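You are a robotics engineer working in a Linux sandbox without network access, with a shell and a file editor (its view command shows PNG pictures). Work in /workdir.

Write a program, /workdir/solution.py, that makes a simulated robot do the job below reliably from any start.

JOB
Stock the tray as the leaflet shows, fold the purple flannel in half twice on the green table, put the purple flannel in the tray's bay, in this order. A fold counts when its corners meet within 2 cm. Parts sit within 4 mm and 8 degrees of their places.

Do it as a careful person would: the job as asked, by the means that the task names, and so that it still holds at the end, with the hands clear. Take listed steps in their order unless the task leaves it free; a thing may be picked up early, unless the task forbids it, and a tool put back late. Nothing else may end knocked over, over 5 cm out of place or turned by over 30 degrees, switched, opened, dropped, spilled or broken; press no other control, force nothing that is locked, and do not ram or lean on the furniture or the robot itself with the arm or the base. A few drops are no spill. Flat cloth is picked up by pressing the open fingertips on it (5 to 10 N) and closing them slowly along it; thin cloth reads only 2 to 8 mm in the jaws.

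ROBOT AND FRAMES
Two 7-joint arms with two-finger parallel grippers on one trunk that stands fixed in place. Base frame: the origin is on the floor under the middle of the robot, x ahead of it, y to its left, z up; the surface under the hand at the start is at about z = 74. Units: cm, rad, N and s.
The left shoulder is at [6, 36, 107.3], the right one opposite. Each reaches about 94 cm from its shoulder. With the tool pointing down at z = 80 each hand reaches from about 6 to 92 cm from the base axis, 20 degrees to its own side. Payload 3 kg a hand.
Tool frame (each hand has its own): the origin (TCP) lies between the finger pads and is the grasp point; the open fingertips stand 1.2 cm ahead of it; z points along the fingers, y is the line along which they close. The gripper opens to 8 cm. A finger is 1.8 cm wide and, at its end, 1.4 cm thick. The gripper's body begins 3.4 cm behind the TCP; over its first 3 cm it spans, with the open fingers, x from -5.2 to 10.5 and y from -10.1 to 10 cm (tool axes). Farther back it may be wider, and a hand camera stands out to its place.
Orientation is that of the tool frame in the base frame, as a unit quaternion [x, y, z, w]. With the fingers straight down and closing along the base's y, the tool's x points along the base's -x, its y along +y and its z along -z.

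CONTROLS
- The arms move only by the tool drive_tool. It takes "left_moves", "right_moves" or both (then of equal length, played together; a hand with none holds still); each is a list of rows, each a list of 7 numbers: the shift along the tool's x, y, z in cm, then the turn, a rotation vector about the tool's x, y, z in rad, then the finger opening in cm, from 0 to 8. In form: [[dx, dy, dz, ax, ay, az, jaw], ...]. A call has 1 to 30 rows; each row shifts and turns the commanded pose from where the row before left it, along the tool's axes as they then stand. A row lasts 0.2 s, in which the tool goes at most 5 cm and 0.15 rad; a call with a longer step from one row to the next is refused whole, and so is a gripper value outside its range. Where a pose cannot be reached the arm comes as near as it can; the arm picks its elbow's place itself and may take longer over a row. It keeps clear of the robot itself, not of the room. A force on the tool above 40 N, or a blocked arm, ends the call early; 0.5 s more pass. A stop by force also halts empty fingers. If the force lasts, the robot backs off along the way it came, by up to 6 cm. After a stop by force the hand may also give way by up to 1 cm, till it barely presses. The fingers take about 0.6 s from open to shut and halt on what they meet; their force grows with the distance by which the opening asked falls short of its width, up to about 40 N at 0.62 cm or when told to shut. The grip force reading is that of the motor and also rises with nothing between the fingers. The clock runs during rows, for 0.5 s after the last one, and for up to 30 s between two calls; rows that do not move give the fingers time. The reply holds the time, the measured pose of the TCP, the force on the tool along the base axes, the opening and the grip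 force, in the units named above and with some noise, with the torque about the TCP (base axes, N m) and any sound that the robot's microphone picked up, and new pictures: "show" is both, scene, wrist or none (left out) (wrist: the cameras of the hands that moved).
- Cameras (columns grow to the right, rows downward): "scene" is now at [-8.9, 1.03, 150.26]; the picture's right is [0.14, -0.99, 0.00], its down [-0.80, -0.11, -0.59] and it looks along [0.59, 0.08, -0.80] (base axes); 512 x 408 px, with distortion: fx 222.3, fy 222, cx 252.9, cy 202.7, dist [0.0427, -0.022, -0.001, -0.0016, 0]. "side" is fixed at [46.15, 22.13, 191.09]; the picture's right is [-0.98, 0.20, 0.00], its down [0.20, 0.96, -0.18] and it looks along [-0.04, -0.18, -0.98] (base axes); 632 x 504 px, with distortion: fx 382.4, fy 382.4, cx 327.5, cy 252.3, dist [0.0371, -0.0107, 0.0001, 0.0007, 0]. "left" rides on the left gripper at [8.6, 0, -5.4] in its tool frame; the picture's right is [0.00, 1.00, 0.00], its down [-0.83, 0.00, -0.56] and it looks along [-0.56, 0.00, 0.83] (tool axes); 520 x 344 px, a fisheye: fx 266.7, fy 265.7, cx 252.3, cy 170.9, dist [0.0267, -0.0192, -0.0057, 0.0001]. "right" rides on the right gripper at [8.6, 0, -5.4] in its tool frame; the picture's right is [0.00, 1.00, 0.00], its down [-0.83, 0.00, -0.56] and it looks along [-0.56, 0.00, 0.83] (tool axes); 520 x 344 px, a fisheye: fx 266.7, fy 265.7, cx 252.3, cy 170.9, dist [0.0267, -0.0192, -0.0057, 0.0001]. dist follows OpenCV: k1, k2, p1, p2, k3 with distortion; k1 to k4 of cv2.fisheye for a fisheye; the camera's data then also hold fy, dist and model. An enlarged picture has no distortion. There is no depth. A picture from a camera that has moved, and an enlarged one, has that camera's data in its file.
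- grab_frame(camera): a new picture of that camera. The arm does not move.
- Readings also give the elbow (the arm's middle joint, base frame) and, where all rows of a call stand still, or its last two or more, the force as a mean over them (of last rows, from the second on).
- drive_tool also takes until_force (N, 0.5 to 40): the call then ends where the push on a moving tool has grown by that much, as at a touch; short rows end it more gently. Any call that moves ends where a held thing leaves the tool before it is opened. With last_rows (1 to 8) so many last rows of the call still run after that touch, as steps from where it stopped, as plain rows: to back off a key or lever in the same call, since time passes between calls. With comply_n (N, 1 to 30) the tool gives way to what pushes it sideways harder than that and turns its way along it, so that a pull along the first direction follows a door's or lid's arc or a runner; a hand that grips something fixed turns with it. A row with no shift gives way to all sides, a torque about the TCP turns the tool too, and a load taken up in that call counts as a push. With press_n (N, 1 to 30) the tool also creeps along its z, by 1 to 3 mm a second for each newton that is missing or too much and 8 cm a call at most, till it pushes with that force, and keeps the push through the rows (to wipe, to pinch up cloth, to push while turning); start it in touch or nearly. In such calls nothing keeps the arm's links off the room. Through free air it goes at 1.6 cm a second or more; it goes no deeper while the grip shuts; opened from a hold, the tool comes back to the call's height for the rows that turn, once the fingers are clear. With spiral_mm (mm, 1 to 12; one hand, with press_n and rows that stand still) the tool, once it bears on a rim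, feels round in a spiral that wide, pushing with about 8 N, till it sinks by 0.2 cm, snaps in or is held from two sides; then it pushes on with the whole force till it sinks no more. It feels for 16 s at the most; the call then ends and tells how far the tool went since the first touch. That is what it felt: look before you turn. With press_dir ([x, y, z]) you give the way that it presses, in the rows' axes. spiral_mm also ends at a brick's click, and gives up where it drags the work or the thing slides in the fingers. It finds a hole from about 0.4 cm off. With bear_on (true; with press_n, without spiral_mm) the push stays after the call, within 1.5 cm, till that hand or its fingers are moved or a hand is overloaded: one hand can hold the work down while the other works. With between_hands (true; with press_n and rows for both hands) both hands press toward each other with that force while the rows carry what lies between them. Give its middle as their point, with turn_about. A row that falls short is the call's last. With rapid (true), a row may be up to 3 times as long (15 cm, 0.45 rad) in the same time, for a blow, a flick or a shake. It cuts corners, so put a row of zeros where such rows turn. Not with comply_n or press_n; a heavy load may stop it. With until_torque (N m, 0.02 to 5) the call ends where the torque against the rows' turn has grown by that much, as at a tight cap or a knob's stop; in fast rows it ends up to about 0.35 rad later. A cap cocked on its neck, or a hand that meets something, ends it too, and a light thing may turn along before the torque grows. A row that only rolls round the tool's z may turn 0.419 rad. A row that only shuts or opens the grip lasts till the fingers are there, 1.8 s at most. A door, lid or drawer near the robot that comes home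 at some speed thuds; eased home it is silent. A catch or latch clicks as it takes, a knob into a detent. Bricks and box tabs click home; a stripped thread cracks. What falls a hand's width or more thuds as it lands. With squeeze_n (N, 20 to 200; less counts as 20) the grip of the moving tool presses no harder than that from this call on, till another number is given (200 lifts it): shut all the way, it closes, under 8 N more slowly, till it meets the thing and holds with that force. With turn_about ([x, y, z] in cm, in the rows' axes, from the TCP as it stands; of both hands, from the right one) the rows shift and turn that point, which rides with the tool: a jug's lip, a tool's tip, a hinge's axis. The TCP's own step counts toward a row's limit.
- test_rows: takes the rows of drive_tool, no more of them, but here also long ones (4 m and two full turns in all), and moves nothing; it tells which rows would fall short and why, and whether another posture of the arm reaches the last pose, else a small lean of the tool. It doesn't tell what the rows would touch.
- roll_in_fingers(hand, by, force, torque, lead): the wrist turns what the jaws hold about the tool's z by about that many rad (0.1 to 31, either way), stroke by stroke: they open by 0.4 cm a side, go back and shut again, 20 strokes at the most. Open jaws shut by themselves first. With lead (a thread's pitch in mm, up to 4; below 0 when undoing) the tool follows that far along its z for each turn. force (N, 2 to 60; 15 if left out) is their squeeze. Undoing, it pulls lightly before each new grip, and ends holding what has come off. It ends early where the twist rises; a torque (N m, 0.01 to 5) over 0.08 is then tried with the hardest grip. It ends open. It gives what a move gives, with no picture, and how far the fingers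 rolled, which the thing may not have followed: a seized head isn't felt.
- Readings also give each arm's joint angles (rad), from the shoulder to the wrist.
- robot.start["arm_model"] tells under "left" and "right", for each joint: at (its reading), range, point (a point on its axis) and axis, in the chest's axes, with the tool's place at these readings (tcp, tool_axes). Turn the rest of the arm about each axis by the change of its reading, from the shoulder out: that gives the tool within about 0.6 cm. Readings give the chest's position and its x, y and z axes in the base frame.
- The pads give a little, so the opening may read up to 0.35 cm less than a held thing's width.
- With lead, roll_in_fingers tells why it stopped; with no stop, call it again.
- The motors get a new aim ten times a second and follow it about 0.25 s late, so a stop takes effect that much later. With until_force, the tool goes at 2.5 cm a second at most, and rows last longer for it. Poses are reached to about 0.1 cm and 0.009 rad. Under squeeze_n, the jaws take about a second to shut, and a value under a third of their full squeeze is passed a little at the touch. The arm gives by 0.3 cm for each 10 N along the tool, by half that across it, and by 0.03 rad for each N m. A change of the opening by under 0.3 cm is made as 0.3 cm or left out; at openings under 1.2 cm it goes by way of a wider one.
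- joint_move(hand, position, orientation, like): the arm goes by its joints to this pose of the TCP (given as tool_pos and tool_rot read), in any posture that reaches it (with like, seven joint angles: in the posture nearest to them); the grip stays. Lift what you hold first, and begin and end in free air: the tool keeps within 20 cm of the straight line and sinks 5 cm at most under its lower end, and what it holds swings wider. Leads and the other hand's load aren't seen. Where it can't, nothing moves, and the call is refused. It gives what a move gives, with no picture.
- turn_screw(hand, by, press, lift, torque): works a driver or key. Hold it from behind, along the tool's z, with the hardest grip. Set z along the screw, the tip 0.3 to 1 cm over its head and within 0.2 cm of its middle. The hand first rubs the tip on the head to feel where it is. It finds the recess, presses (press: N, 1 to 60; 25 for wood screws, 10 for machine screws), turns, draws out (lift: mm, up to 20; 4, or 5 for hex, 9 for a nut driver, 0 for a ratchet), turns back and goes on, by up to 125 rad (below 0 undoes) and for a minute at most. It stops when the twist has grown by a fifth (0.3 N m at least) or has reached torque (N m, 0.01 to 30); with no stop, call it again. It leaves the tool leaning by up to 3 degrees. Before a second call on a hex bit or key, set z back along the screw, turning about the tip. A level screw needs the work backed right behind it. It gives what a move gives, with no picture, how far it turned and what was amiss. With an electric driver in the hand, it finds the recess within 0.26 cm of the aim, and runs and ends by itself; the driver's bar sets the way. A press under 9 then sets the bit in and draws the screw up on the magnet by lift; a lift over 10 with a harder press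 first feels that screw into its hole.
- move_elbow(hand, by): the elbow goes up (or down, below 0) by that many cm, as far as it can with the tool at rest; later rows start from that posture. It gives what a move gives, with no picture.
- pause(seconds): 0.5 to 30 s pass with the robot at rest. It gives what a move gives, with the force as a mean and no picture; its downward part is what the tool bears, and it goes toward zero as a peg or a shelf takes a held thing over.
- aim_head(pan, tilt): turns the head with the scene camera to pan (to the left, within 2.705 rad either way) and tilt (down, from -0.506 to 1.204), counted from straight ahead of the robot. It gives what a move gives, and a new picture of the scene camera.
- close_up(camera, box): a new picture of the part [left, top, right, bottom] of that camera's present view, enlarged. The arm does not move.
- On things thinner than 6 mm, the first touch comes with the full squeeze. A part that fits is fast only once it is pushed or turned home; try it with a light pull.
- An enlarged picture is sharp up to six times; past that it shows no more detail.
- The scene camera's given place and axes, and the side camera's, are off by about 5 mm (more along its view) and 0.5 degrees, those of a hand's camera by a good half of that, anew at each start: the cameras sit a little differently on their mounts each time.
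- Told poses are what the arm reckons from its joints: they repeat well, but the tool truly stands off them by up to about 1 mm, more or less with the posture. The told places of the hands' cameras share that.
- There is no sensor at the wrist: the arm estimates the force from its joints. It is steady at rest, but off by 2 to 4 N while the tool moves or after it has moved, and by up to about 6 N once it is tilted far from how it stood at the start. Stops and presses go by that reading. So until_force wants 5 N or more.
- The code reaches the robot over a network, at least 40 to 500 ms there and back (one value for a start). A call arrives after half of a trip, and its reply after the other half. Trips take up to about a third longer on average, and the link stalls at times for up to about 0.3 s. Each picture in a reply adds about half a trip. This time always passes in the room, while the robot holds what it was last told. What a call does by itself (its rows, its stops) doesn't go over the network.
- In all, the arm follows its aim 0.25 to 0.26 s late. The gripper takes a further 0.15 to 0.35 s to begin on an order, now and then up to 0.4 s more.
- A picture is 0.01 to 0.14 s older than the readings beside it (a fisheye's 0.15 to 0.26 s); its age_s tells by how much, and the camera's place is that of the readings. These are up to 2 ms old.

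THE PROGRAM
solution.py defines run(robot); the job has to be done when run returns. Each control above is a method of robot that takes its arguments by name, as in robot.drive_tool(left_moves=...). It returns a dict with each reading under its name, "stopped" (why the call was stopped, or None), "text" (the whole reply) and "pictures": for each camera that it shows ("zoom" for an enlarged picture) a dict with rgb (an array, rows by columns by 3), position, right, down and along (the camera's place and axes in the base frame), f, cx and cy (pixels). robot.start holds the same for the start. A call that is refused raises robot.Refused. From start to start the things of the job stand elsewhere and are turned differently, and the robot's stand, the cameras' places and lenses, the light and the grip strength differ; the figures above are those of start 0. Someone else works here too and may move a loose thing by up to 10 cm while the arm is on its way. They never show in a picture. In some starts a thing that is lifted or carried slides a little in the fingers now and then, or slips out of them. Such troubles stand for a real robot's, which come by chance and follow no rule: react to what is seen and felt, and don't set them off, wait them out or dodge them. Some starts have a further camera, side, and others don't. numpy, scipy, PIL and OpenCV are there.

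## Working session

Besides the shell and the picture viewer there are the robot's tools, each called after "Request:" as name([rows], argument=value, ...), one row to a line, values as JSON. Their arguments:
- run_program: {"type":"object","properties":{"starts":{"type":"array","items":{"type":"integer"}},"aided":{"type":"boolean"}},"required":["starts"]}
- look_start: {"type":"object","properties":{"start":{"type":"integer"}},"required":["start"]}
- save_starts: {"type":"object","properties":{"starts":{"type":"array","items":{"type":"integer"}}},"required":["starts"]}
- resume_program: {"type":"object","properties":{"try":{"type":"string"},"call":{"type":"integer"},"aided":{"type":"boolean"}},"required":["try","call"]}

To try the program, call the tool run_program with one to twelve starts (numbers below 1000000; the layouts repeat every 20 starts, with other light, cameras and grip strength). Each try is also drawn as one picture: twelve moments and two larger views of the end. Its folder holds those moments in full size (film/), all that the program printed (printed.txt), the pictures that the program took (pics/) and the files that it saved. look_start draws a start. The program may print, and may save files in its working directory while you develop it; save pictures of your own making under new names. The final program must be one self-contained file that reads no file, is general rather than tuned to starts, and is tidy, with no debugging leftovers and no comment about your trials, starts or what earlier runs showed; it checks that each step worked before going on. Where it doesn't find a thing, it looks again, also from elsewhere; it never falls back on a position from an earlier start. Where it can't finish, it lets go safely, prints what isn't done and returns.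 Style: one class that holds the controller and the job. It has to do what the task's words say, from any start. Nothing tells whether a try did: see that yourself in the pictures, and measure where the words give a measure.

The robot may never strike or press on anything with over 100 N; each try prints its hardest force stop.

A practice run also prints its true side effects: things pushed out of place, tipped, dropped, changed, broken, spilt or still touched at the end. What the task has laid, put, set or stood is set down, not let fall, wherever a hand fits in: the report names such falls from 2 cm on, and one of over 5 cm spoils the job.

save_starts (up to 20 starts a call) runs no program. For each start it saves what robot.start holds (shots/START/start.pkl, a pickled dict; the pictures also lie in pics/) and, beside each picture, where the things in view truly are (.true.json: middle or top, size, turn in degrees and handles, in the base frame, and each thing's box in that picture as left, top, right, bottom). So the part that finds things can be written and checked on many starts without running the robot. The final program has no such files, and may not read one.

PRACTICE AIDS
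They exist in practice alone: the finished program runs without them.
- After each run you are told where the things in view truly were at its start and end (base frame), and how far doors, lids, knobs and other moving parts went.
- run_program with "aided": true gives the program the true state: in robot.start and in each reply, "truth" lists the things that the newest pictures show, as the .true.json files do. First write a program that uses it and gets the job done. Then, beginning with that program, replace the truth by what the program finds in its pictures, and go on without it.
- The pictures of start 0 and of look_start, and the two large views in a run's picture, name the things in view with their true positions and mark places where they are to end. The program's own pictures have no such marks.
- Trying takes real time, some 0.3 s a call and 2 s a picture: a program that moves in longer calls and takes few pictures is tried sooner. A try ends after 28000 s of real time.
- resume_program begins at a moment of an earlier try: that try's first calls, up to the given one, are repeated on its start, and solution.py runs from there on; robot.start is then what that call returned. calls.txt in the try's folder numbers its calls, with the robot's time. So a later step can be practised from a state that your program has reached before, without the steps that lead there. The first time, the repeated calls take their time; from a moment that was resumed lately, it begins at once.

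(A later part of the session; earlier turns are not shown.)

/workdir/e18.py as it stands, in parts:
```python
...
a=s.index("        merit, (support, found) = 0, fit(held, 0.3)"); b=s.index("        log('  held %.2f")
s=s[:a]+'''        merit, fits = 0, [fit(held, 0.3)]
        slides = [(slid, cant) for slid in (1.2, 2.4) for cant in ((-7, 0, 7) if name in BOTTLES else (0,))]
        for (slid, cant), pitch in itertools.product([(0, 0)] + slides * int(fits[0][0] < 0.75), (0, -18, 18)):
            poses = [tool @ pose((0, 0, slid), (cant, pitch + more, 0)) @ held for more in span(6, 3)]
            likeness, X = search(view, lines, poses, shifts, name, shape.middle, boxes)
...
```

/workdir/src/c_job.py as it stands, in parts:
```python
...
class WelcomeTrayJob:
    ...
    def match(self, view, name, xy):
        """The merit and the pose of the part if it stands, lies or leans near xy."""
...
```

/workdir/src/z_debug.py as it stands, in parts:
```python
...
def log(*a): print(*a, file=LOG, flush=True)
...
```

```bash
cd /workdir; cat src/a_vision.py | sed -n 1,200p
```

```text
"""Stocks the welcome tray as the leaflet shows, folds the flannel twice and lays it in the tray's bay.

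Lengths are in cm and angles in degrees; a pose is a 4x4 matrix, in the base frame unless said otherwise.
"""
import itertools
from types import SimpleNamespace

import cv2
import numpy as np
from numpy.linalg import inv, norm
from scipy.ndimage import gaussian_filter1d, maximum_filter1d
from scipy.optimize import linear_sum_assignment
from scipy.spatial.transform import Rotation

TABLE = 74.0
UP = np.array([0.0, 0.0, 1.0])


# ---------------------------------------------------------------- geometry

def unit(v):
    v = np.asarray(v, float)
    return v / (norm(v, axis=-1, keepdims=True) + 1e-12)


def heading(v):
    return np.degrees(np.arctan2(v[1], v[0]))


def bearing(angle):
    return np.array([np.cos(np.radians(angle)), np.sin(np.radians(angle))])


def wrap(angle, about=0.0, period=360.0):
    return (angle - about + period / 2) % period - period / 2 + about


def at(xy, z):
    """The point or points xy at the height z."""
    xy = np.asarray(xy, float)[..., :2]
    return np.concatenate([xy, np.full(xy.shape[:-1] + (1,), z)], -1)


def grid(*axes):
    return np.stack(np.meshgrid(*axes, indexing='ij'), -1).astype(float)


def span(half, step):
    return np.arange(-round(half / step), round(half / step) + 1) * step


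def pose(place=(0, 0, 0), turn=(0, 0, 0)):
    X = np.eye(4)
    X[:3, :3] = Rotation.from_rotvec(np.radians(turn)).as_matrix()
    X[:3, 3] = place
    return X


def standing(xy, yaw, z=TABLE):
    return pose(at(xy, z), (0, 0, yaw))


def apply(X, points):
    return np.asarray(points, float) @ X[:3, :3].T + X[:3, 3]


def raised(X, by):
    return pose((0, 0, by)) @ X


def tilt_of(X):
    return np.degrees(np.arccos(np.clip(X[2, 2], -1, 1)))


def apart(A, B):
    """The distance and the angle between two poses."""
    return norm(A[:3, 3] - B[:3, 3]), np.degrees(Rotation.from_matrix(A[:3, :3].T @ B[:3, :3]).magnitude())


def hand_pose(place, yaw, lean=(0, 0)):
    """Fingers down, the hand camera looking toward yaw, then the fingertips swung by the level vector lean."""
    return pose(place, (lean[1], -lean[0], 0)) @ pose(turn=(0, 0, yaw)) @ pose(turn=(0, 180, 0))


def yaw_and_lean(X):
    lean = unit(X[:2, 2]) * (180 - tilt_of(X))
    return heading(-(pose(turn=(-lean[1], lean[0], 0)) @ X)[:3, 0]), lean


def ring(a, b, corner, z, count=32):
    """A level rectangle of half sides a and b with rounded corners; a circle when all three are equal."""
    u = bearing((np.arange(count) + 0.5) * 360 / count).T
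    return at(np.sign(u) * (np.array([a, b]) - corner) + corner * u, z)


def disc(radius, z):
    return ring(radius, radius, radius, z)


def trace(corners, count, closed=True):
    """Evenly spaced points along a polygon, with their tangents."""
    corners = np.asarray(corners, float)
    if closed:
        corners = np.vstack([corners, corners[:1]])
    steps = np.diff(corners, axis=0)
    ends = np.cumsum(norm(steps, axis=1))
    way = (np.arange(count) + 0.5) / count * ends[-1]
    side = np.searchsorted(ends, way)
    tangents = unit(steps)[side]
    return corners[side + 1] - (ends[side] - way)[:, None] * tangents, tangents


def joined(lines):
    return np.vstack([line[0] for line in lines]), np.vstack([line[1] for line in lines])


def box_distance(box, points):
    X, low, high = box
    local = apply(inv(X), points)
    return norm(np.maximum(np.maximum(low - local, local - high), 0), axis=-1)


def hidden(eye, points, boxes, margin=0.15):
    """Which points lie in or behind one of the boxes (pose, low corner, high corner), seen from eye."""
    covered = np.zeros(points.shape[:-1], bool)
    for X, low, high in boxes:
        start = apply(inv(X), eye)
        ray = apply(inv(X), points) - start + 1e-9
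        a, b = (np.array(low) - margin - start) / ray, (np.array(high) + margin - start) / ray
        enter, leave = np.minimum(a, b).max(-1), np.maximum(a, b).min(-1)
        covered |= (enter < leave) & (enter < 1) & (leave > 0)
    return covered


# ---------------------------------------------------------------- the things of the job

def make_shape(pieces, rims, half, height):
    """A part: convex pieces and top rims about the middle of its foot; its long side or label points along x."""
    pieces = [np.vstack(rings) for rings in pieces]
    wall = [ring(half[0], half[1], min(half[1], 0.8 if half[0] > half[1] else 9), z, 16)
            for z in np.linspace(0, height, int(height) + 2)]
    return SimpleNamespace(pieces=pieces, rims=rims, half=half, height=height, round=half[0] == half[1],
                           low=np.array([-half[0], -half[1], 0]), high=np.array([*half, height]),
                           middle=np.array([0, 0, height / 2]), skin=np.vstack(wall))


BOTTLE = make_shape([[disc(1.25, 0), disc(1.32, 0.1), disc(1.32, 6), disc(1, 6.7)], [disc(1, 6.7), disc(1, 8)]],
                    [disc(1, 8)], (1.33, 1.33), 8)
TUMBLER = make_shape([[disc(2.45, 0), disc(2.7, 8)]], [disc(2.7, 8), disc(2.44, 8)], (2.7, 2.7), 8)
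DISH = make_shape([[ring(3.5, 2.3, 0.8, 0), ring(3.65, 2.45, 0.9, 0.25), ring(3.7, 2.5, 0.9, 2)]],
                  [ring(3.7, 2.5, 0.9, 2), ring(3.44, 2.24, 0.65, 2)], (3.7, 2.5), 2)
SOAP = make_shape([[ring(2.8 - inset, 1.8 - inset, 0.6 - inset, z) for inset, z in
                    ((0.45, 0), (0.13, 0.13), (0, 0.45), (0, 1.95), (0.13, 2.27), (0.45, 2.4))]], [], (2.8, 1.8), 2.4)
BOTTLES = ('yellow', 'black', 'pink', 'green')
SHAPES = {**dict.fromkeys(BOTTLES, BOTTLE), 'tumbler': TUMBLER, 'dish': DISH, 'soap': SOAP}
LABEL_ARC, LABEL_RADIUS, LABEL_LOW, LABEL_HIGH = 75, 1.35, 2.5, 5.5

# The tray's frame lies under its middle, with x from the front to the back and the bottles' holes toward +y.
FLOOR, DECK, WALL = 0.6, 2.2, 2.8
HOLES = [(x, 15.1) for x in (-8.1, -2.7, 2.7, 8.1)]
TUMBLER_HOLE, RECESS, BAY = (5.2, 8.1), (-5.0, 8.12), (0.0, -7.15)
TRAY_EDGES = joined(
    [trace(disc(1.43, DECK) + at(hole, 0), 20) for hole in HOLES]
    + [trace(disc(2.6, DECK) + at(TUMBLER_HOLE, 0), 32),
       trace(ring(3.82, 2.64, 0, 1.4, 4) + at(RECESS, 0), 28),
       trace(at([(-10.9, 17.9), (10.9, 17.9), (10.9, 4)], DECK), 28, closed=False),
       trace(at([(-11, 3), (-11, -18), (11, -18), (11, 3)], WALL), 45, closed=False),
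       trace(at([(-10.45, -17), (-10.45, 3.05), (10, 3.05)], WALL), 28, closed=False),
       trace(at([(-10.9, 12.4), (0, 12.4), (0, 3.8)], DECK), 28, closed=False)])
TRAY_BLOCKS = (((-11, 12.4, 0), (11, 18, DECK)), ((0, 3, 0), (11, 12.4, DECK)), ((-11, 3, 0), (0, 12.4, 1.4)))
TRAY_SKIN = np.vstack([trace(at([(-11, 3.4), (-11, -18), (11, -18), (11, 3.4)], WALL), 90)[0],
                       at(grid(span(11, 1), np.arange(13, 18.5)), DECK).reshape(-1, 3),
                       at(grid(np.arange(12), np.arange(4, 13)), DECK).reshape(-1, 3),
                       at(grid(np.arange(-11, 0), np.arange(4, 13)), 1.4).reshape(-1, 3)])

# The leaflet's frame lies at the middle of its foot, with x toward its back; FACE turns that frame into its face.
FACE = pose(turn=(0, 28, 0))
FACE_HALF, FACE_HEIGHT = 21.0, 29.8
FACE_CORNERS = apply(FACE, [(0, FACE_HALF, 0), (0, -FACE_HALF, 0), (0, -FACE_HALF, FACE_HEIGHT),
                            (0, FACE_HALF, FACE_HEIGHT)])
LEAFLET_SKIN = apply(FACE, grid([0], span(FACE_HALF, 1.5), np.linspace(0, FACE_HEIGHT, 21)).reshape(-1, 3))

SIDE = 30.0
PACKET_TOP = TABLE + FLOOR + 2
OUTLINE_STEP = 0.2

# Mean and spread of log(red / green), log(blue / green) and log(brightness), each taken relative to the table's.
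COLOURS = {
    'table': ((0, 0, -0.1), (0.04, 0.05, 0.45)),
    'yellow': ((0.26, -0.9, 0.15), (0.07, 0.25, 0.4)),
    'black': ((0.07, 0.06, -1.25), (0.07, 0.1, 0.4)),
    'pink': ((0.5, 0.18, 0.15), (0.15, 0.08, 0.35)),
    'green': ((-0.45, -0.38, -0.35), (0.17, 0.13, 0.45)),
    'tumbler': ((-0.35, 0.35, -0.6), (0.22, 0.16, 0.8)),
    'dish': ((0.11, 0.08, 0.25), (0.04, 0.05, 0.3)),
    'soap': ((0.19, -0.12, 0.35), (0.04, 0.06, 0.28)),
    'wood': ((0.35, -0.4, -0.1), (0.09, 0.14, 0.55)),
    'flannel': ((0.38, 0.6, -0.5), (0.12, 0.17, 0.7)),
    'floor': ((0.6, -0.08, -0.6), (0.12, 0.1, 0.45)),
}
```

```bash
cd /workdir; for s in 167 170 174 176; do ls runs/044_start$s/pics | grep left.png | tail -32 | tr '\n' ' '; echo; grep -c "~" runs/044_start$s/log.txt; done; cat mont.py; sed -n '/^def hand_boxes/,/^def /p' src/a_vision.py
```

```text
078_left.png 087_left.png 146_left.png 149_left.png 198_left.png 201_left.png 210_left.png 213_left.png 252_left.png 254_left.png 256_left.png 260_left.png 262_left.png 264_left.png 266_left.png 268_left.png 272_left.png 277_left.png 281_left.png 285_left.png 290_left.png 294_left.png 298_left.png 301_left.png 303_left.png 308_left.png 312_left.png 316_left.png 321_left.png 323_left.png 327_left.png 331_left.png 
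21
159_left.png 161_left.png 164_left.png 167_left.png 170_left.png 176_left.png 178_left.png 180_left.png 182_left.png 186_left.png 189_left.png 195_left.png 255_left.png 258_left.png 279_left.png 282_left.png 290_left.png 293_left.png 331_left.png 333_left.png 335_left.png 338_left.png 341_left.png 343_left.png 345_left.png 347_left.png 351_left.png 355_left.png 360_left.png 363_left.png 365_left.png 369_left.png 
11
109_left.png 164_left.png 167_left.png 187_left.png 191_left.png 199_left.png 202_left.png 237_left.png 239_left.png 241_left.png 245_left.png 247_left.png 249_left.png 251_left.png 253_left.png 257_left.png 262_left.png 266_left.png 268_left.png 271_left.png 273_left.png 278_left.png 282_left.png 286_left.png 290_left.png 292_left.png 296_left.png 300_left.png 304_left.png 309_left.png 311_left.png 315_left.png 
22
264_left.png 266_left.png 269_left.png 272_left.png 274_left.png 276_left.png 279_left.png 281_left.png 286_left.png 290_left.png 294_left.png 296_left.png 299_left.png 301_left.png 306_left.png 310_left.png 312_left.png 316_left.png 321_left.png 325_left.png 329_left.png 333_left.png 336_left.png 338_left.png 343_left.png 347_left.png 351_left.png 354_left.png 356_left.png 360_left.png 365_left.png 369_left.png 
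29
import pickle,cv2,numpy as np
for cam in ['scene','side']:
  for g in range(0,20,4):
    ims=[]
    for i in range(g,g+4):
        s=pickle.load(open(f'shots/{i}/start.pkl','rb'))
        if cam in s['pictures']:
            im=s['pictures'][cam]['rgb'][:,:,::-1].copy()
        else: im=np.zeros((504,632,3),np.uint8)
        print(i,cam,im.shape)
        im=cv2.resize(im,(760,606),interpolation=cv2.INTER_CUBIC)
        cv2.putText(im,str(i),(10,30),0,1,(0,0,255),2)
        ims.append(im)
    cv2.imwrite(f'v/{cam}_{g}.png',np.vstack([np.hstack(ims[:2]),np.hstack(ims[2:])]))
def hand_boxes(X, gap):
    """Boxes around the fingers, then the palm, then the rest of a hand at X."""
    boxes = []
    for wide, thick, near, far in ((0.95, 1.5, -0.6, 1.2), (1.05, 2.1, -1.8, -0.6), (1.1, 2.7, -3.4, -1.8)):
        boxes.append((X, (-wide, gap / 2, near), (wide, gap / 2 + thick, far)))
        boxes.append((X, (-wide, -gap / 2 - thick, near), (wide, -gap / 2, far)))
    return boxes + [(X, (-3.2, -10.2, -12), (3.2, 10.2, -3.4)), (X, (-5.2, -5, -22), (5.2, 5, -3.4)),
                    (X, (0, -5, -12), (10.5, 5, -3.4))]


# ---------------------------------------------------------------- pictures

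def log_colour(rgb):
```

```bash
cd /workdir; cat > t57.py <<'EOF'
import glob,cv2,numpy as np
rows=[]
for s,n in ((167,21),(170,11),(174,22),(176,29)):
    fs=sorted(glob.glob(f'runs/044_start{s}/pics/*_left.png'))[-n:]
    ims=[cv2.resize(cv2.imread(f)[40:344,90:430],None,fx=1.3,fy=1.3,interpolation=cv2.INTER_CUBIC) for f in fs[:3]]
    for im,f in zip(ims,fs): cv2.putText(im,f'{s} {f[-12:-9]}',(5,20),0,0.6,(0,0,255),2)
    rows.append(np.hstack(ims))
cv2.imwrite('v/a.png',np.vstack(rows))
EOF
python3 t57.py
```

```text
(no output)
```

View /workdir/v/a.png

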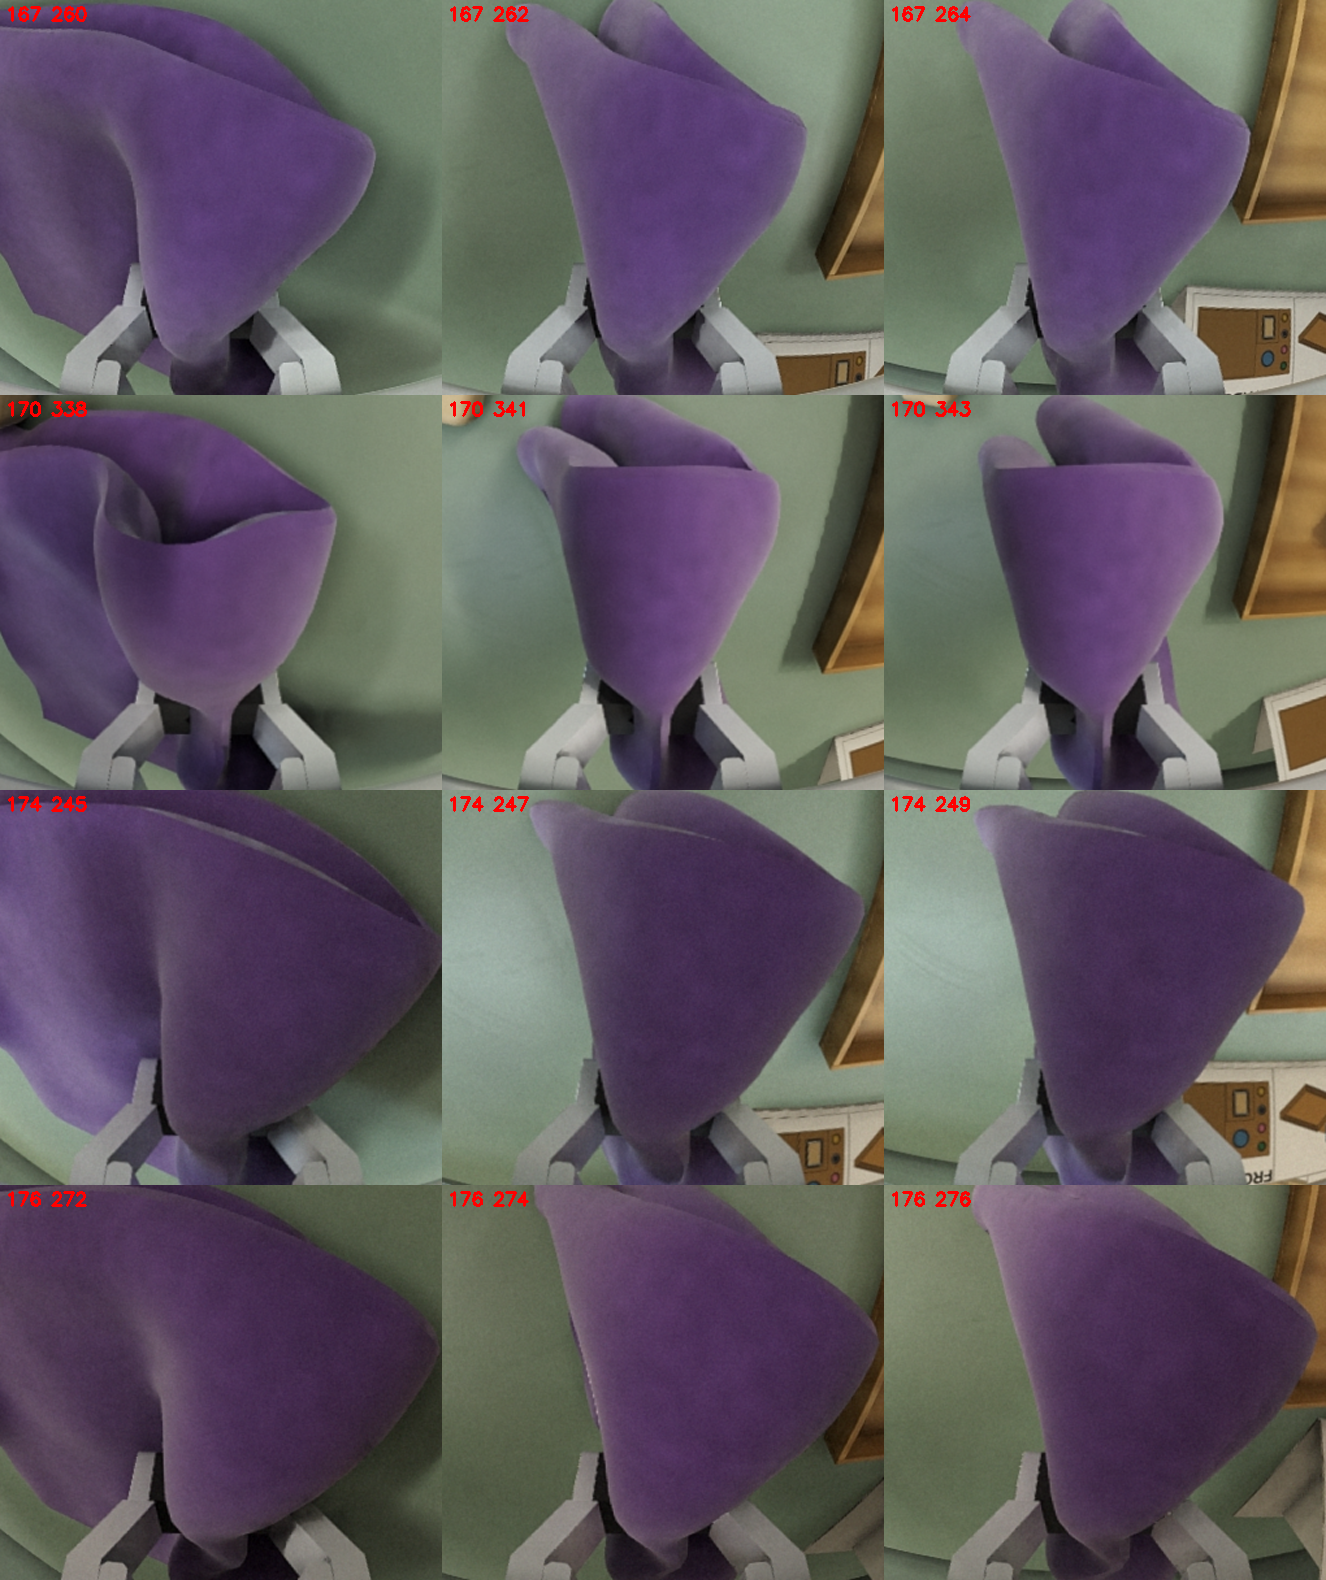

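```bash
cd /workdir; cat cv.py; grep -E "^state|drag|pinch|LAY|ABANDON|bring|short|STOP|SHORT" runs/044_start171/log.txt | cut -c1-140; python3 cv.py '  see' 5 300 runs/044_start171
```

```text
from dv import *
def show_cloth(v,C=None,size=50,px=9,centre=None,marks=()):
    o=flannel_outline(v)
    c=centre if centre is not None else o.middle if o is not None else v.eye[:2]
    xs=c[0]-span(size/2,1/px);ys=c[1]-span(size/2,1/px);P=project(v,at(grid(xs,ys),74.3));im=(sample(v.rgb,P)*in_picture(v,P)[...,None]).astype(np.uint8)
    im=np.uint8(255*(im/255.)**.7)
    q=lambda p:(int((ys[0]-p[1])*px),int((xs[0]-p[0])*px))
    if o is not None:
        for p,s in zip(o.points[::2],o.seen[::2]): im[np.clip(q(p)[1],0,len(im)-1),np.clip(q(p)[0],0,len(im)-1)]=(255,255,0) if s else (0,0,255)
        K=outline_corners(o)
        for k in K: cv2.line(im,q(k.tip),q(k.tip+3*k.inward),(255,0,0),1);cv2.putText(im,'%.1f'%k.flaw,q(k.tip-2.5*k.inward+(0,1.5)),0,.45,(200,0,0),1)
        for a,b in flannel_edges(o,K): cv2.line(im,q(a.tip),q(b.tip),(0,255,255),1)
    if C is not None:
        for i,p in enumerate(C): cv2.circle(im,q(p),3,(0,255,0),1);cv2.putText(im,str(i),q(np.array(p[:2])+(-.3,-.6)),0,.4,(0,255,0),1)
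    for p in marks: cv2.drawMarker(im,q(p),(255,128,0),0,8)
    return im
def mont(out,cols,f='v/a.png'):
    while len(out)%cols: out.append(out[0]*0)
    cv2.imwrite(f,np.vstack([np.hstack(out[i:i+cols]) for i in range(0,len(out),cols)])[...,::-1])
if __name__=='__main__':
    # python3 cv.py regex cols size run...
    out=[];size=int(sys.argv[3]);cols=int(sys.argv[2])
    for run in sys.argv[4:]:
        L=open(run+'/log.txt','rb').read()
        for f in sorted(glob.glob(run+'/d*.pkl')):
            d=pickle.load(open(f,'rb'));line=L[:d['line']].decode().splitlines()[-1]
            if d['name']=='cloth' and re.search(sys.argv[1],line+' '+f[-8:]) and len(out)<24:
                d=load(f);t=d['truth'].get('purple flannel');im=show_cloth(d['view'],t and t['own_corners'],size,1500//cols/size,d.get('centre'),d.get('marks',()))
                cv2.putText(im,run.split('start')[-1]+' '+f[-7:-4]+line[:22],(3,14),0,.45,(0,0,0),1);out.append(im)
    mont(out,cols)
state 0 t 248.2 area 333 [23.99 18.6 ] fill 0.75 beyond 52.8 [ -2.   -61.31] -7
  bring merit 0.0
    pinch 1 0.36 11.5 z1.60
  drag [ 50.1  -51.95] flaw 1.4 to [ 60.   -75.88] turn 73  
state 0 t 282.8 area 488 [21.23 32.3 ] fill 0.71 beyond 76.8 [ -7.05 -77.3 ] -2
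  bring merit 2.7
  SHORT [0.69 0.96] [array([ 49.59, -52.31,  75.35])]
    pinch 1 0.22 17.7 z2.09
  drag [ 47.75 -51.62] flaw 2.0 to [ 58.   -17.84] turn -50  
  SHORT [0.95 0.76] [array([ 58.6 , -16.26,  85.48])]
state 0 t 314.9 area 496 [27.06 22.65] fill 0.81 beyond 43.4 [ -8.71 -49.24] 42
    pinch 1 0.53 0.83 9.9 19.1 z1.56 z1.89
  LAY FLAT False
  SHORT [0.8  1.49 0.72 0.9 ] [array([72.46, -7.61, 86.75]), array([ 72.61, -34.07,  86.76])]
state 0 t 374.7 area 556 [25.15 25.89] fill 0.85 beyond 31.4 [  1.69 -33.65] -14
  bring merit 0.0
    pinch 1 0.42 12.4 z1.57
  drag [ 51.62 -26.07] flaw 0.8 to [ 54.   -75.88] turn 38  
state 0 t 405.5 area 566 [26.39 25.04] fill 0.86 beyond 77.7 [-12.41 -77.52] -43
  bring merit 0.0
    pinch 1 0.63 12.2 z1.56
  drag [ 35.46 -59.25] flaw 4.0 to [60.   -9.88] turn -26  
state 0 t 436.4 area 575 [27.66 24.96] fill 0.83 beyond 42.3 [ -5.26 -41.02] 44
  bring merit 0.0
    pinch 1 0.36 14.8 z1.55
  drag [ 43.07 -22.69] flaw 1.2 to [ 60.   -75.88] turn 34  
state 0 t 469.4 area 595 [24.2  29.18] fill 0.84 beyond 79.8 [ -6.09 -78.89] 40
    pinch 1 0.85 10.3 z1.89
  drag [ 57.71 -48.17] flaw 4.0 to [60.   -9.88] turn -4 LIFT 
  SHORT [0.8  0.34] [array([60.43, -8.51, 85.77])]
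state 0 t 504.1 area 419 [22.46 28.75] fill 0.65 beyond 36.6 [ -9.33 -39.38] 21
    pinch 1 0.65 0.87 14.6 19.6 z1.84 z1.85
  LAY FLAT False
  SHORT [0.94 1.6  1.07 2.04] [array([72.5 , -7.71, 86.8 ]), array([ 72.59, -33.8 ,  86.73])]
state 0 t 559.6 area 652 [23.48 30.87] fill 0.90 beyond 34.9 [ -0.11 -35.3 ] -10
  bring merit 0.0
    pinch 1 0.42 12.1 z1.55
  drag [ 51.51 -30.37] flaw 1.1 to [ 60.   -75.88] turn 47  
state 0 t 588.6 area 647 [22.81 31.14] fill 0.91 beyond 78.2 [ -6.97 -77.63] 44
  bring merit 2.5
    pinch 1 0.49 20.9 z1.77
  drag [ 54.33 -43.12] flaw 1.6 to [55.5  -8.84] turn -1  
state 0 t 618.0 area 647 [22.97 31.01] fill 0.91 beyond 41.3 [-10.29 -41.08] 29
    pinch 1 0.48 0.49 15.2 16.0 z1.85 z1.71
  LAY FLAT False
state 0 t 670.7 area 668 [24.37 30.76] fill 0.89 beyond 37.3 [ -1.23 -37.57] -8
    pinch 1 0.65 14.4 z1.82
  drag [ 74.48 -36.48] flaw 2.1 to [ 60.   -75.88] turn -82  
state 0 t 701.1 area 662 [30.75 23.93] fill 0.90 beyond 79.1 [  1.1  -79.21] 27
  bring merit 2.8
    pinch 1 0.51 8.1 z1.61
  drag [ 74.74 -44.52] flaw 0.9 to [63.   -8.84] turn 46  
```

View /workdir/v/a.png

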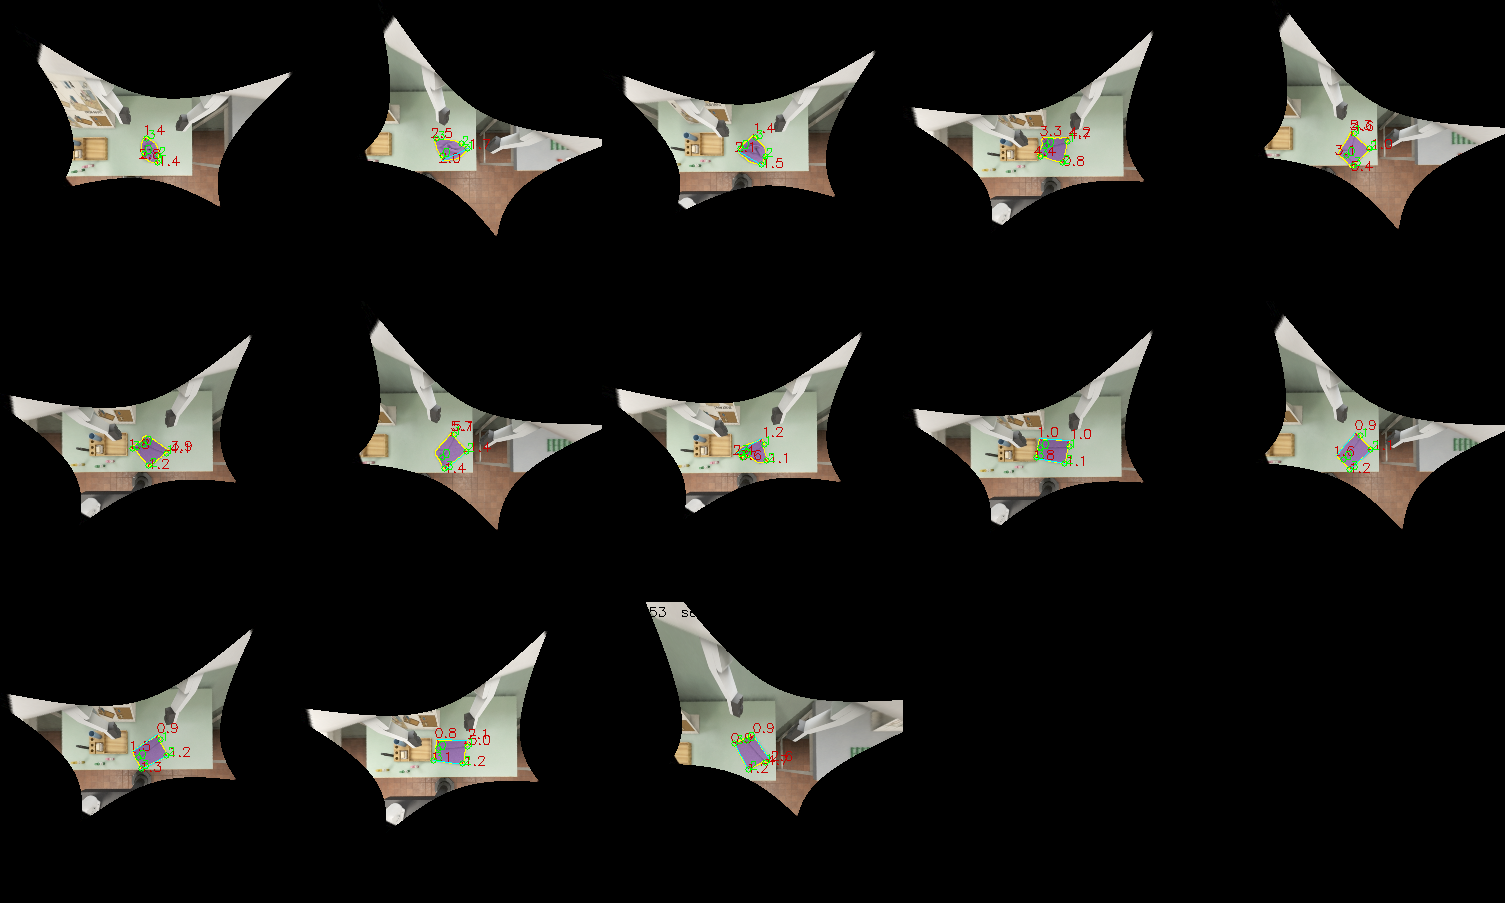

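```bash
cd /workdir; python3 cv.py '  see' 5 48 runs/044_start171; grep -E "press" runs/044_start171/log.txt | head -20
```

```text
    press 5.6 z1.61
    press 16.8 z2.03
    press 6.9 12.0 z1.57 z1.94
    press 6.7 z1.64
    press 7.1 z1.56
    press 7.2 z1.55
    press 12.2 z1.90
    press 9.8 10.7 z1.83 z1.95
    press 6.7 z1.58
    press 10.4 z1.80
    press 10.8 8.2 z1.84 z1.78
    press 7.7 z1.88
    press 5.3 z1.62
```

View /workdir/v/a.png

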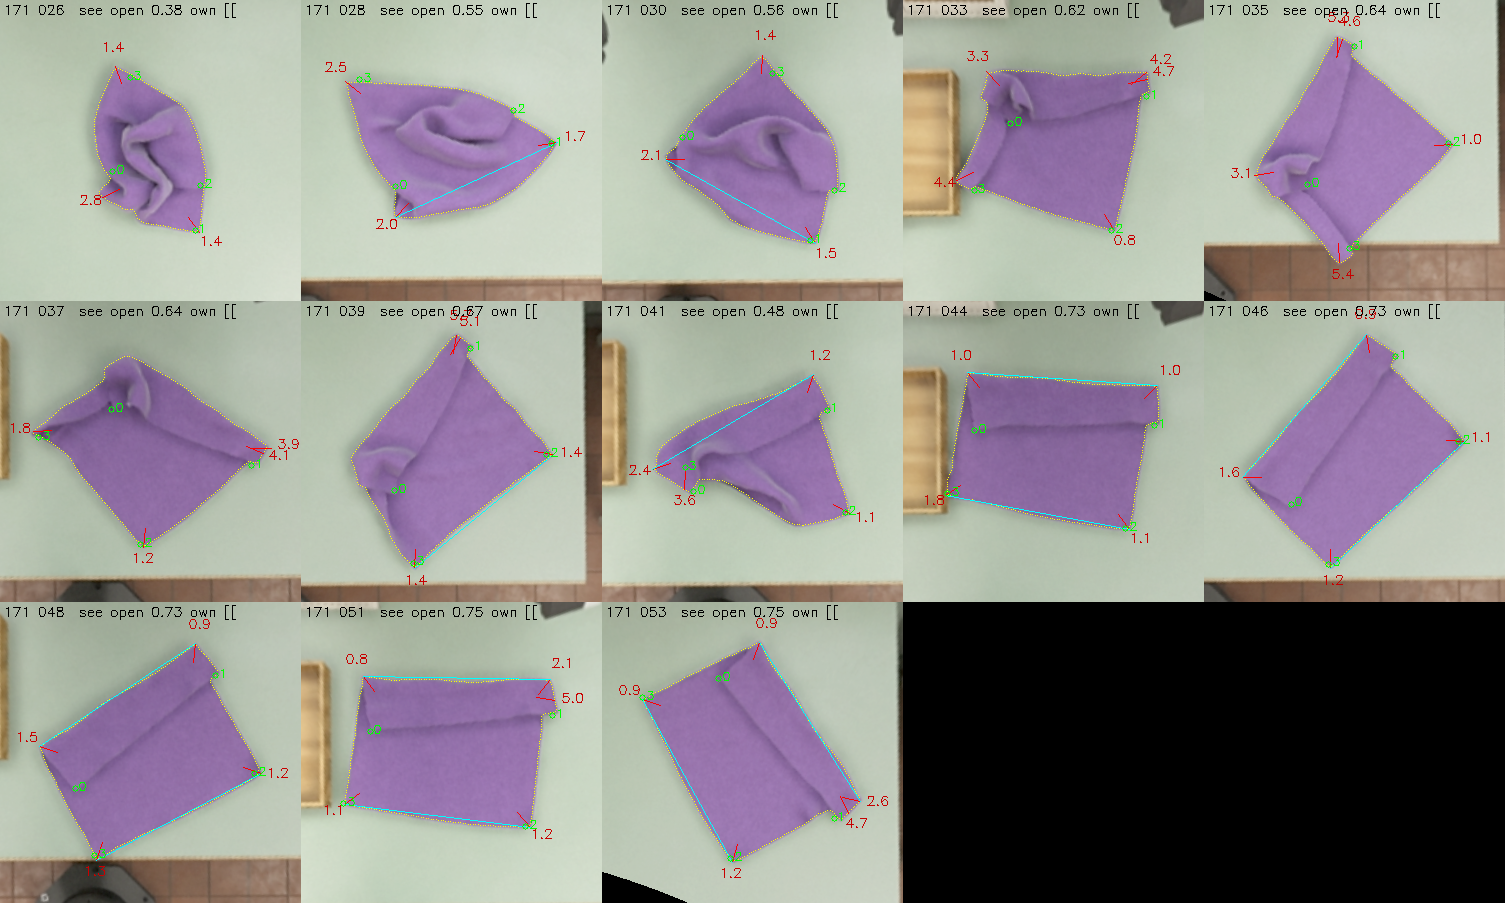

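```bash
cd /workdir; python3 - <<'EOF'
import glob,re
for r in sorted(glob.glob('runs/04[0-4]_*')):
    L=open(r+'/log.txt').read().splitlines(); s=''; t0=None; done=False
    for l in L:
        m=re.match(r'state (\d) t ([\d.]+) area (\d+)',l)
        if m:
            t0=t0 or float(m[2]); t1=float(m[2])
            if m[1]!='0': done=True; break
            s+=' %s'%m[3]
        elif t0:
            if l.startswith('  drag'): s+='L' if 'LIFT' in l else 'd'
            elif 'LAY FLAT' in l: s+='Y'+l.strip()[-5:].strip()[0]
            elif 'ABANDON' in l: s+='X'
            elif re.match(r'  bring merit [1-9]',l): s+='b'
    if t0: print(r[5:8],r[14:], 'OK ' if done else '-- ','%4.0f'%(t1-t0),s)
EOF
```

```text
040 121 OK   157  332d 697d 706YF 674
040 122 OK   213  346d 485bd 506d 649bd 740YF 893
040 123 OK   194  298d 612d 814bd 815YF 888
040 124 OK   158  330d 503bd 567YF 886
040 126 OK   220  332d 642d 695d 724d 651YF 794
040 128 OK   502  330d 487bd 484 484 484L 305d 351d 592YF 763YF 790YF 798YF 798d 902bd 904
040 131 OK   474  338d 491bd 509YF 737d 792d 808d 802d 806d 804bd 816d 825d 906d 896bd 904
040 134 OK   171  324d 513bd 560YF 891
040 135 OK   156  342d 543bd 561YF 902
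040 97 OK   158  319d 396d 712YF 699
040 98 --    53  333d 543bd 576YF
040 99 OK   154  335d 508d 805YF 905
041 127 OK   300  323d 484bd 493YF 728d 766bd 806YF 885
041 129 OK   176  326d 693d 833bd 826d 865bd 867
041 130 OK   165  344d 700d 634YF 910
041 132 OK   168  322d 540bd 579YF 884
041 136 OK   209  321d 566bd 571YF 879YF 900
041 137 OK   161  327d 442d 718YF 696
041 138 OK   156  330d 574bd 594YF 787
041 139 OK   158  340d 506bd 550YF 822
041 140 OK   242  340d 712bd 846YF 888YF 896
041 141 OK   249  338d 714d 835YF 844d 847bd 837YF 763
042 142 OK   158  341d 583bd 615YF 877
042 143 OK   135  294d 622YF 684
042 144 OK   117  329d 560d 850
042 145 OK   183  341d 717bd 861YF 901
042 146 OK   214  341d 528bd 579d 821bd 887YF 895
042 147 OK   351  326d 479bd 484YF 788YF 755d 753bd 746YF 818YT 899
042 149 OK   152  334d 499bd 510YF 882
042 150 --   126  339d 712bd 727d 831bd 745YF
042 151 OK   459  339d 496bd 511d 722bd 715YF 822d 829bd 844YF 855d 832bd 846d 892YF 908
042 152 OK   166  317d 542bd 564YF 868
042 153 --   234  356d 512bd 501YF 891d 884bd 884YT 900d 889b
043 154 OK   175  320d 504bd 540YF 878
043 155 OK   168  335d 556bd 580YF 887
043 156 OK   173  318d 563bd 565d 597d 857
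043 157 OK   168  336d 411d 741YF 711
043 158 OK   163  335d 580bd 606YF 901
043 159 OK   304  332d 487bd 506YF 894YT 900YT 894
043 160 OK   204  338d 706bd 844YF 894YF 894
043 161 OK   442  335d 701d 831YF 837d 842d 826d 818d 823d 824d 821d 848bd 832YF 891
043 162 OK   173  346d 531bd 546YF 896
043 163 OK   174  300d 598d 818bd 819YF 890
043 164 OK   115  337d 568d 868
043 165 OK   300  342d 716bd 615d 750bd 688YF 886d 782d 902bd 901
044 166 --   283  332d 687bd 819YF 866YT 864YT 871YT 869YT
044 167 OK   238  324d 486bd 487YF 862d 879bd 891
044 168 OK   158  319d 548bd 539YF 848
044 169 --   386  325d 662bd 657d 866bd 861YT 859d 858d 856YF 857d 855bd 830YF 860d 865bd 870YT
044 170 OK   188  332d 687d 570YF 844
044 171 --   453  333d 488bd 496YF 556d 566d 575d 595L 419YF 652d 647bd 647YF 668d 662bd
044 173 --   404  340d 565bd 591YF 847d 856bd 854YT 857YF 857YF 858YF 860YF 861d
044 174 OK   180  312d 485bd 488YF 855
044 176 OK   202  318d 555bd 566YF 878YF 888
044 184 --   239  333d 571bd 576YF 747YT 880YF 880
```

```bash
cd /workdir; for s in 166 169 173; do echo == $s; grep -E "^state|drag|pinch|LAY|ABANDON|short|STOP" runs/044_start$s/log.txt | cut -c1-110 | tail -28; done; python3 cv.py '  see|lying' 6 42 runs/044_start166
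```

```text
== 166
  STOP stopped in row 4 (left hand): the held thing left the tool; the commanded pose is now the measured one
state 0 t 370.8 area 332 [22.93 18.9 ] fill 0.76 beyond 57.3 [ -4.3 -61.5] 27
    pinch 1 0.76 9.7 z1.51
  drag [ 51.02 -42.97] flaw 1.0 to [ 55.5  -60.96] turn 48  
state 0 t 398.9 area 687 [25.7  30.54] fill 0.88 beyond 76.6 [ -5.21 -74.36] -41
    pinch 1 0.59 5.7 z1.53
  drag [ 73.71 -41.32] flaw 1.1 to [58.5  -3.01] turn 123  
state 0 t 431.4 area 819 [29.57 29.81] fill 0.93 beyond 56.0 [ -1.34 -52.71] -42
    pinch 1 0.53 0.53 6.9 7.2 z1.53 z1.52
  LAY FLAT False
state 0 t 482.0 area 866 [29.96 29.59] fill 0.98 beyond 35.3 [ -5.9  -37.74] -0
    pinch 1 0.28 0.62 8.7 8.0 z1.51 z1.49
    short -0.1
  LAY FLAT True
state 0 t 537.8 area 864 [29.78 29.43] fill 0.99 beyond 34.7 [ -5.56 -37.23] 0
    pinch 1 0.59 0.48 8.3 8.4 z1.52 z1.51
  LAY FLAT True
state 0 t 593.3 area 871 [29.95 29.73] fill 0.98 beyond 36.7 [ -5.61 -39.08] 1
    pinch 1 0.53 0.45 10.0 10.1 z1.52 z1.53
    short -0.2
  LAY FLAT True
state 0 t 653.9 area 869 [29.77 29.68] fill 0.98 beyond 34.5 [ -6.   -36.68] -1
    pinch 1 0.42 0.53 8.5 8.1 z1.48 z1.48
  LAY FLAT True
== 169
state 0 t 430.3 area 859 [29.75 29.8 ] fill 0.97 beyond 36.4 [ -5.03 -38.84] 0
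    pinch 1 0.38 9.1 z1.53
  drag [ 45.9  -31.65] flaw 1.2 to [ 60.5  -71.03] turn 51  
state 0 t 454.1 area 858 [29.81 29.64] fill 0.97 beyond 78.3 [ -8.2  -75.47] -37
    pinch 1 0.41 9.8 z1.57
  drag [ 54.42 -32.65] flaw 1.0 to [60.5  -6.03] turn -31  
state 0 t 476.8 area 856 [29.49 30.  ] fill 0.97 beyond 49.2 [ -8.96 -46.29] 34
    pinch 1 0.41 0.41 6.8 6.2 z1.57 z1.52
  LAY FLAT False
state 0 t 522.3 area 857 [29.67 29.68] fill 0.97 beyond 36.2 [ -5.78 -38.59] 1
    pinch 1 0.29 9.7 z1.55
  drag [ 45.54 -31.53] flaw 1.2 to [ 60.5  -71.03] turn 51  
state 0 t 546.1 area 855 [29.66 30.  ] fill 0.96 beyond 77.9 [ -9.97 -74.96] -33
    pinch 1 0.43 11.5 z1.56
  drag [ 51.49 -32.26] flaw 1.0 to [61.   -4.05] turn -41  
state 0 t 569.8 area 830 [29.82 29.52] fill 0.94 beyond 46.7 [-10.52 -43.84] 30
    pinch 1 0.48 0.41 5.4 6.8 z1.58 z1.52
  LAY FLAT False
state 0 t 614.8 area 860 [29.67 29.81] fill 0.97 beyond 37.8 [ -5.21 -39.33] 4
    pinch 1 0.36 10.1 z1.56
  drag [ 46.86 -33.29] flaw 0.9 to [ 60.5  -71.03] turn 53  
state 0 t 638.2 area 865 [29.7  30.17] fill 0.97 beyond 78.0 [ -8.39 -74.88] -34
    pinch 1 0.38 5.2 z1.56
  drag [ 77.59 -49.47] flaw 2.0 to [63.5  -4.05] turn 106  
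state 0 t 664.8 area 870 [29.57 29.85] fill 0.99 beyond 45.1 [  1.96 -42.52] -30
    pinch 1 0.48 0.41 9.7 6.6 z1.54 z1.50
    short 0.9
  LAY FLAT True
== 173
state 0 t 338.9 area 591 [25.   26.91] fill 0.88 beyond 37.1 [  2.65 -38.84] -29
    pinch 1 0.54 0.41 9.4 16.9 z1.53 z2.10
  LAY FLAT False
state 0 t 387.6 area 847 [29.57 29.67] fill 0.97 beyond 36.2 [  4.96 -36.87] -11
    pinch 1 0.41 12.3 z1.51
  drag [ 38.38 -26.54] flaw 0.6 to [ 55.   -70.97] turn 38  
state 0 t 413.9 area 856 [30.12 29.41] fill 0.97 beyond 78.0 [  1.64 -74.83] -38
    pinch 1 0.51 7.4 z1.51
  drag [ 49.56 -31.79] flaw 0.8 to [57.   -3.95] turn -31  
state 0 t 438.5 area 854 [29.9  29.55] fill 0.97 beyond 48.2 [  3.   -45.14] 37
    pinch 1 0.46 0.38 8.9 10.5 z1.52 z1.58
    short -0.3
  LAY FLAT True
state 0 t 495.5 area 857 [29.81 29.55] fill 0.97 beyond 35.0 [  0.89 -37.4 ] -1
    pinch 1 0.54 0.46 7.3 9.5 z1.52 z1.61
  LAY FLAT False
state 0 t 546.1 area 857 [29.54 29.57] fill 0.98 beyond 35.0 [  1.92 -37.28] -1
    pinch 1 0.54 0.49 5.4 8.8 z1.50 z1.59
  LAY FLAT False
state 0 t 592.8 area 858 [29.71 29.52] fill 0.98 beyond 35.2 [  1.84 -37.25] -2
    pinch 1 0.51 0.46 4.5 10.4 z1.51 z1.61
  LAY FLAT False
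state 0 t 640.7 area 860 [29.63 29.59] fill 0.98 beyond 35.0 [  1.67 -37.17] -1
    pinch 1 0.62 0.51 5.9 7.9 z1.53 z1.61
  LAY FLAT False
state 0 t 688.2 area 861 [29.75 29.6 ] fill 0.98 beyond 36.4 [  2.37 -38.92] 0
    pinch 1 0.51 10.1 z1.51
  drag [ 38.5  -31.55] flaw 1.0 to [ 55.   -70.97] turn 47  
```

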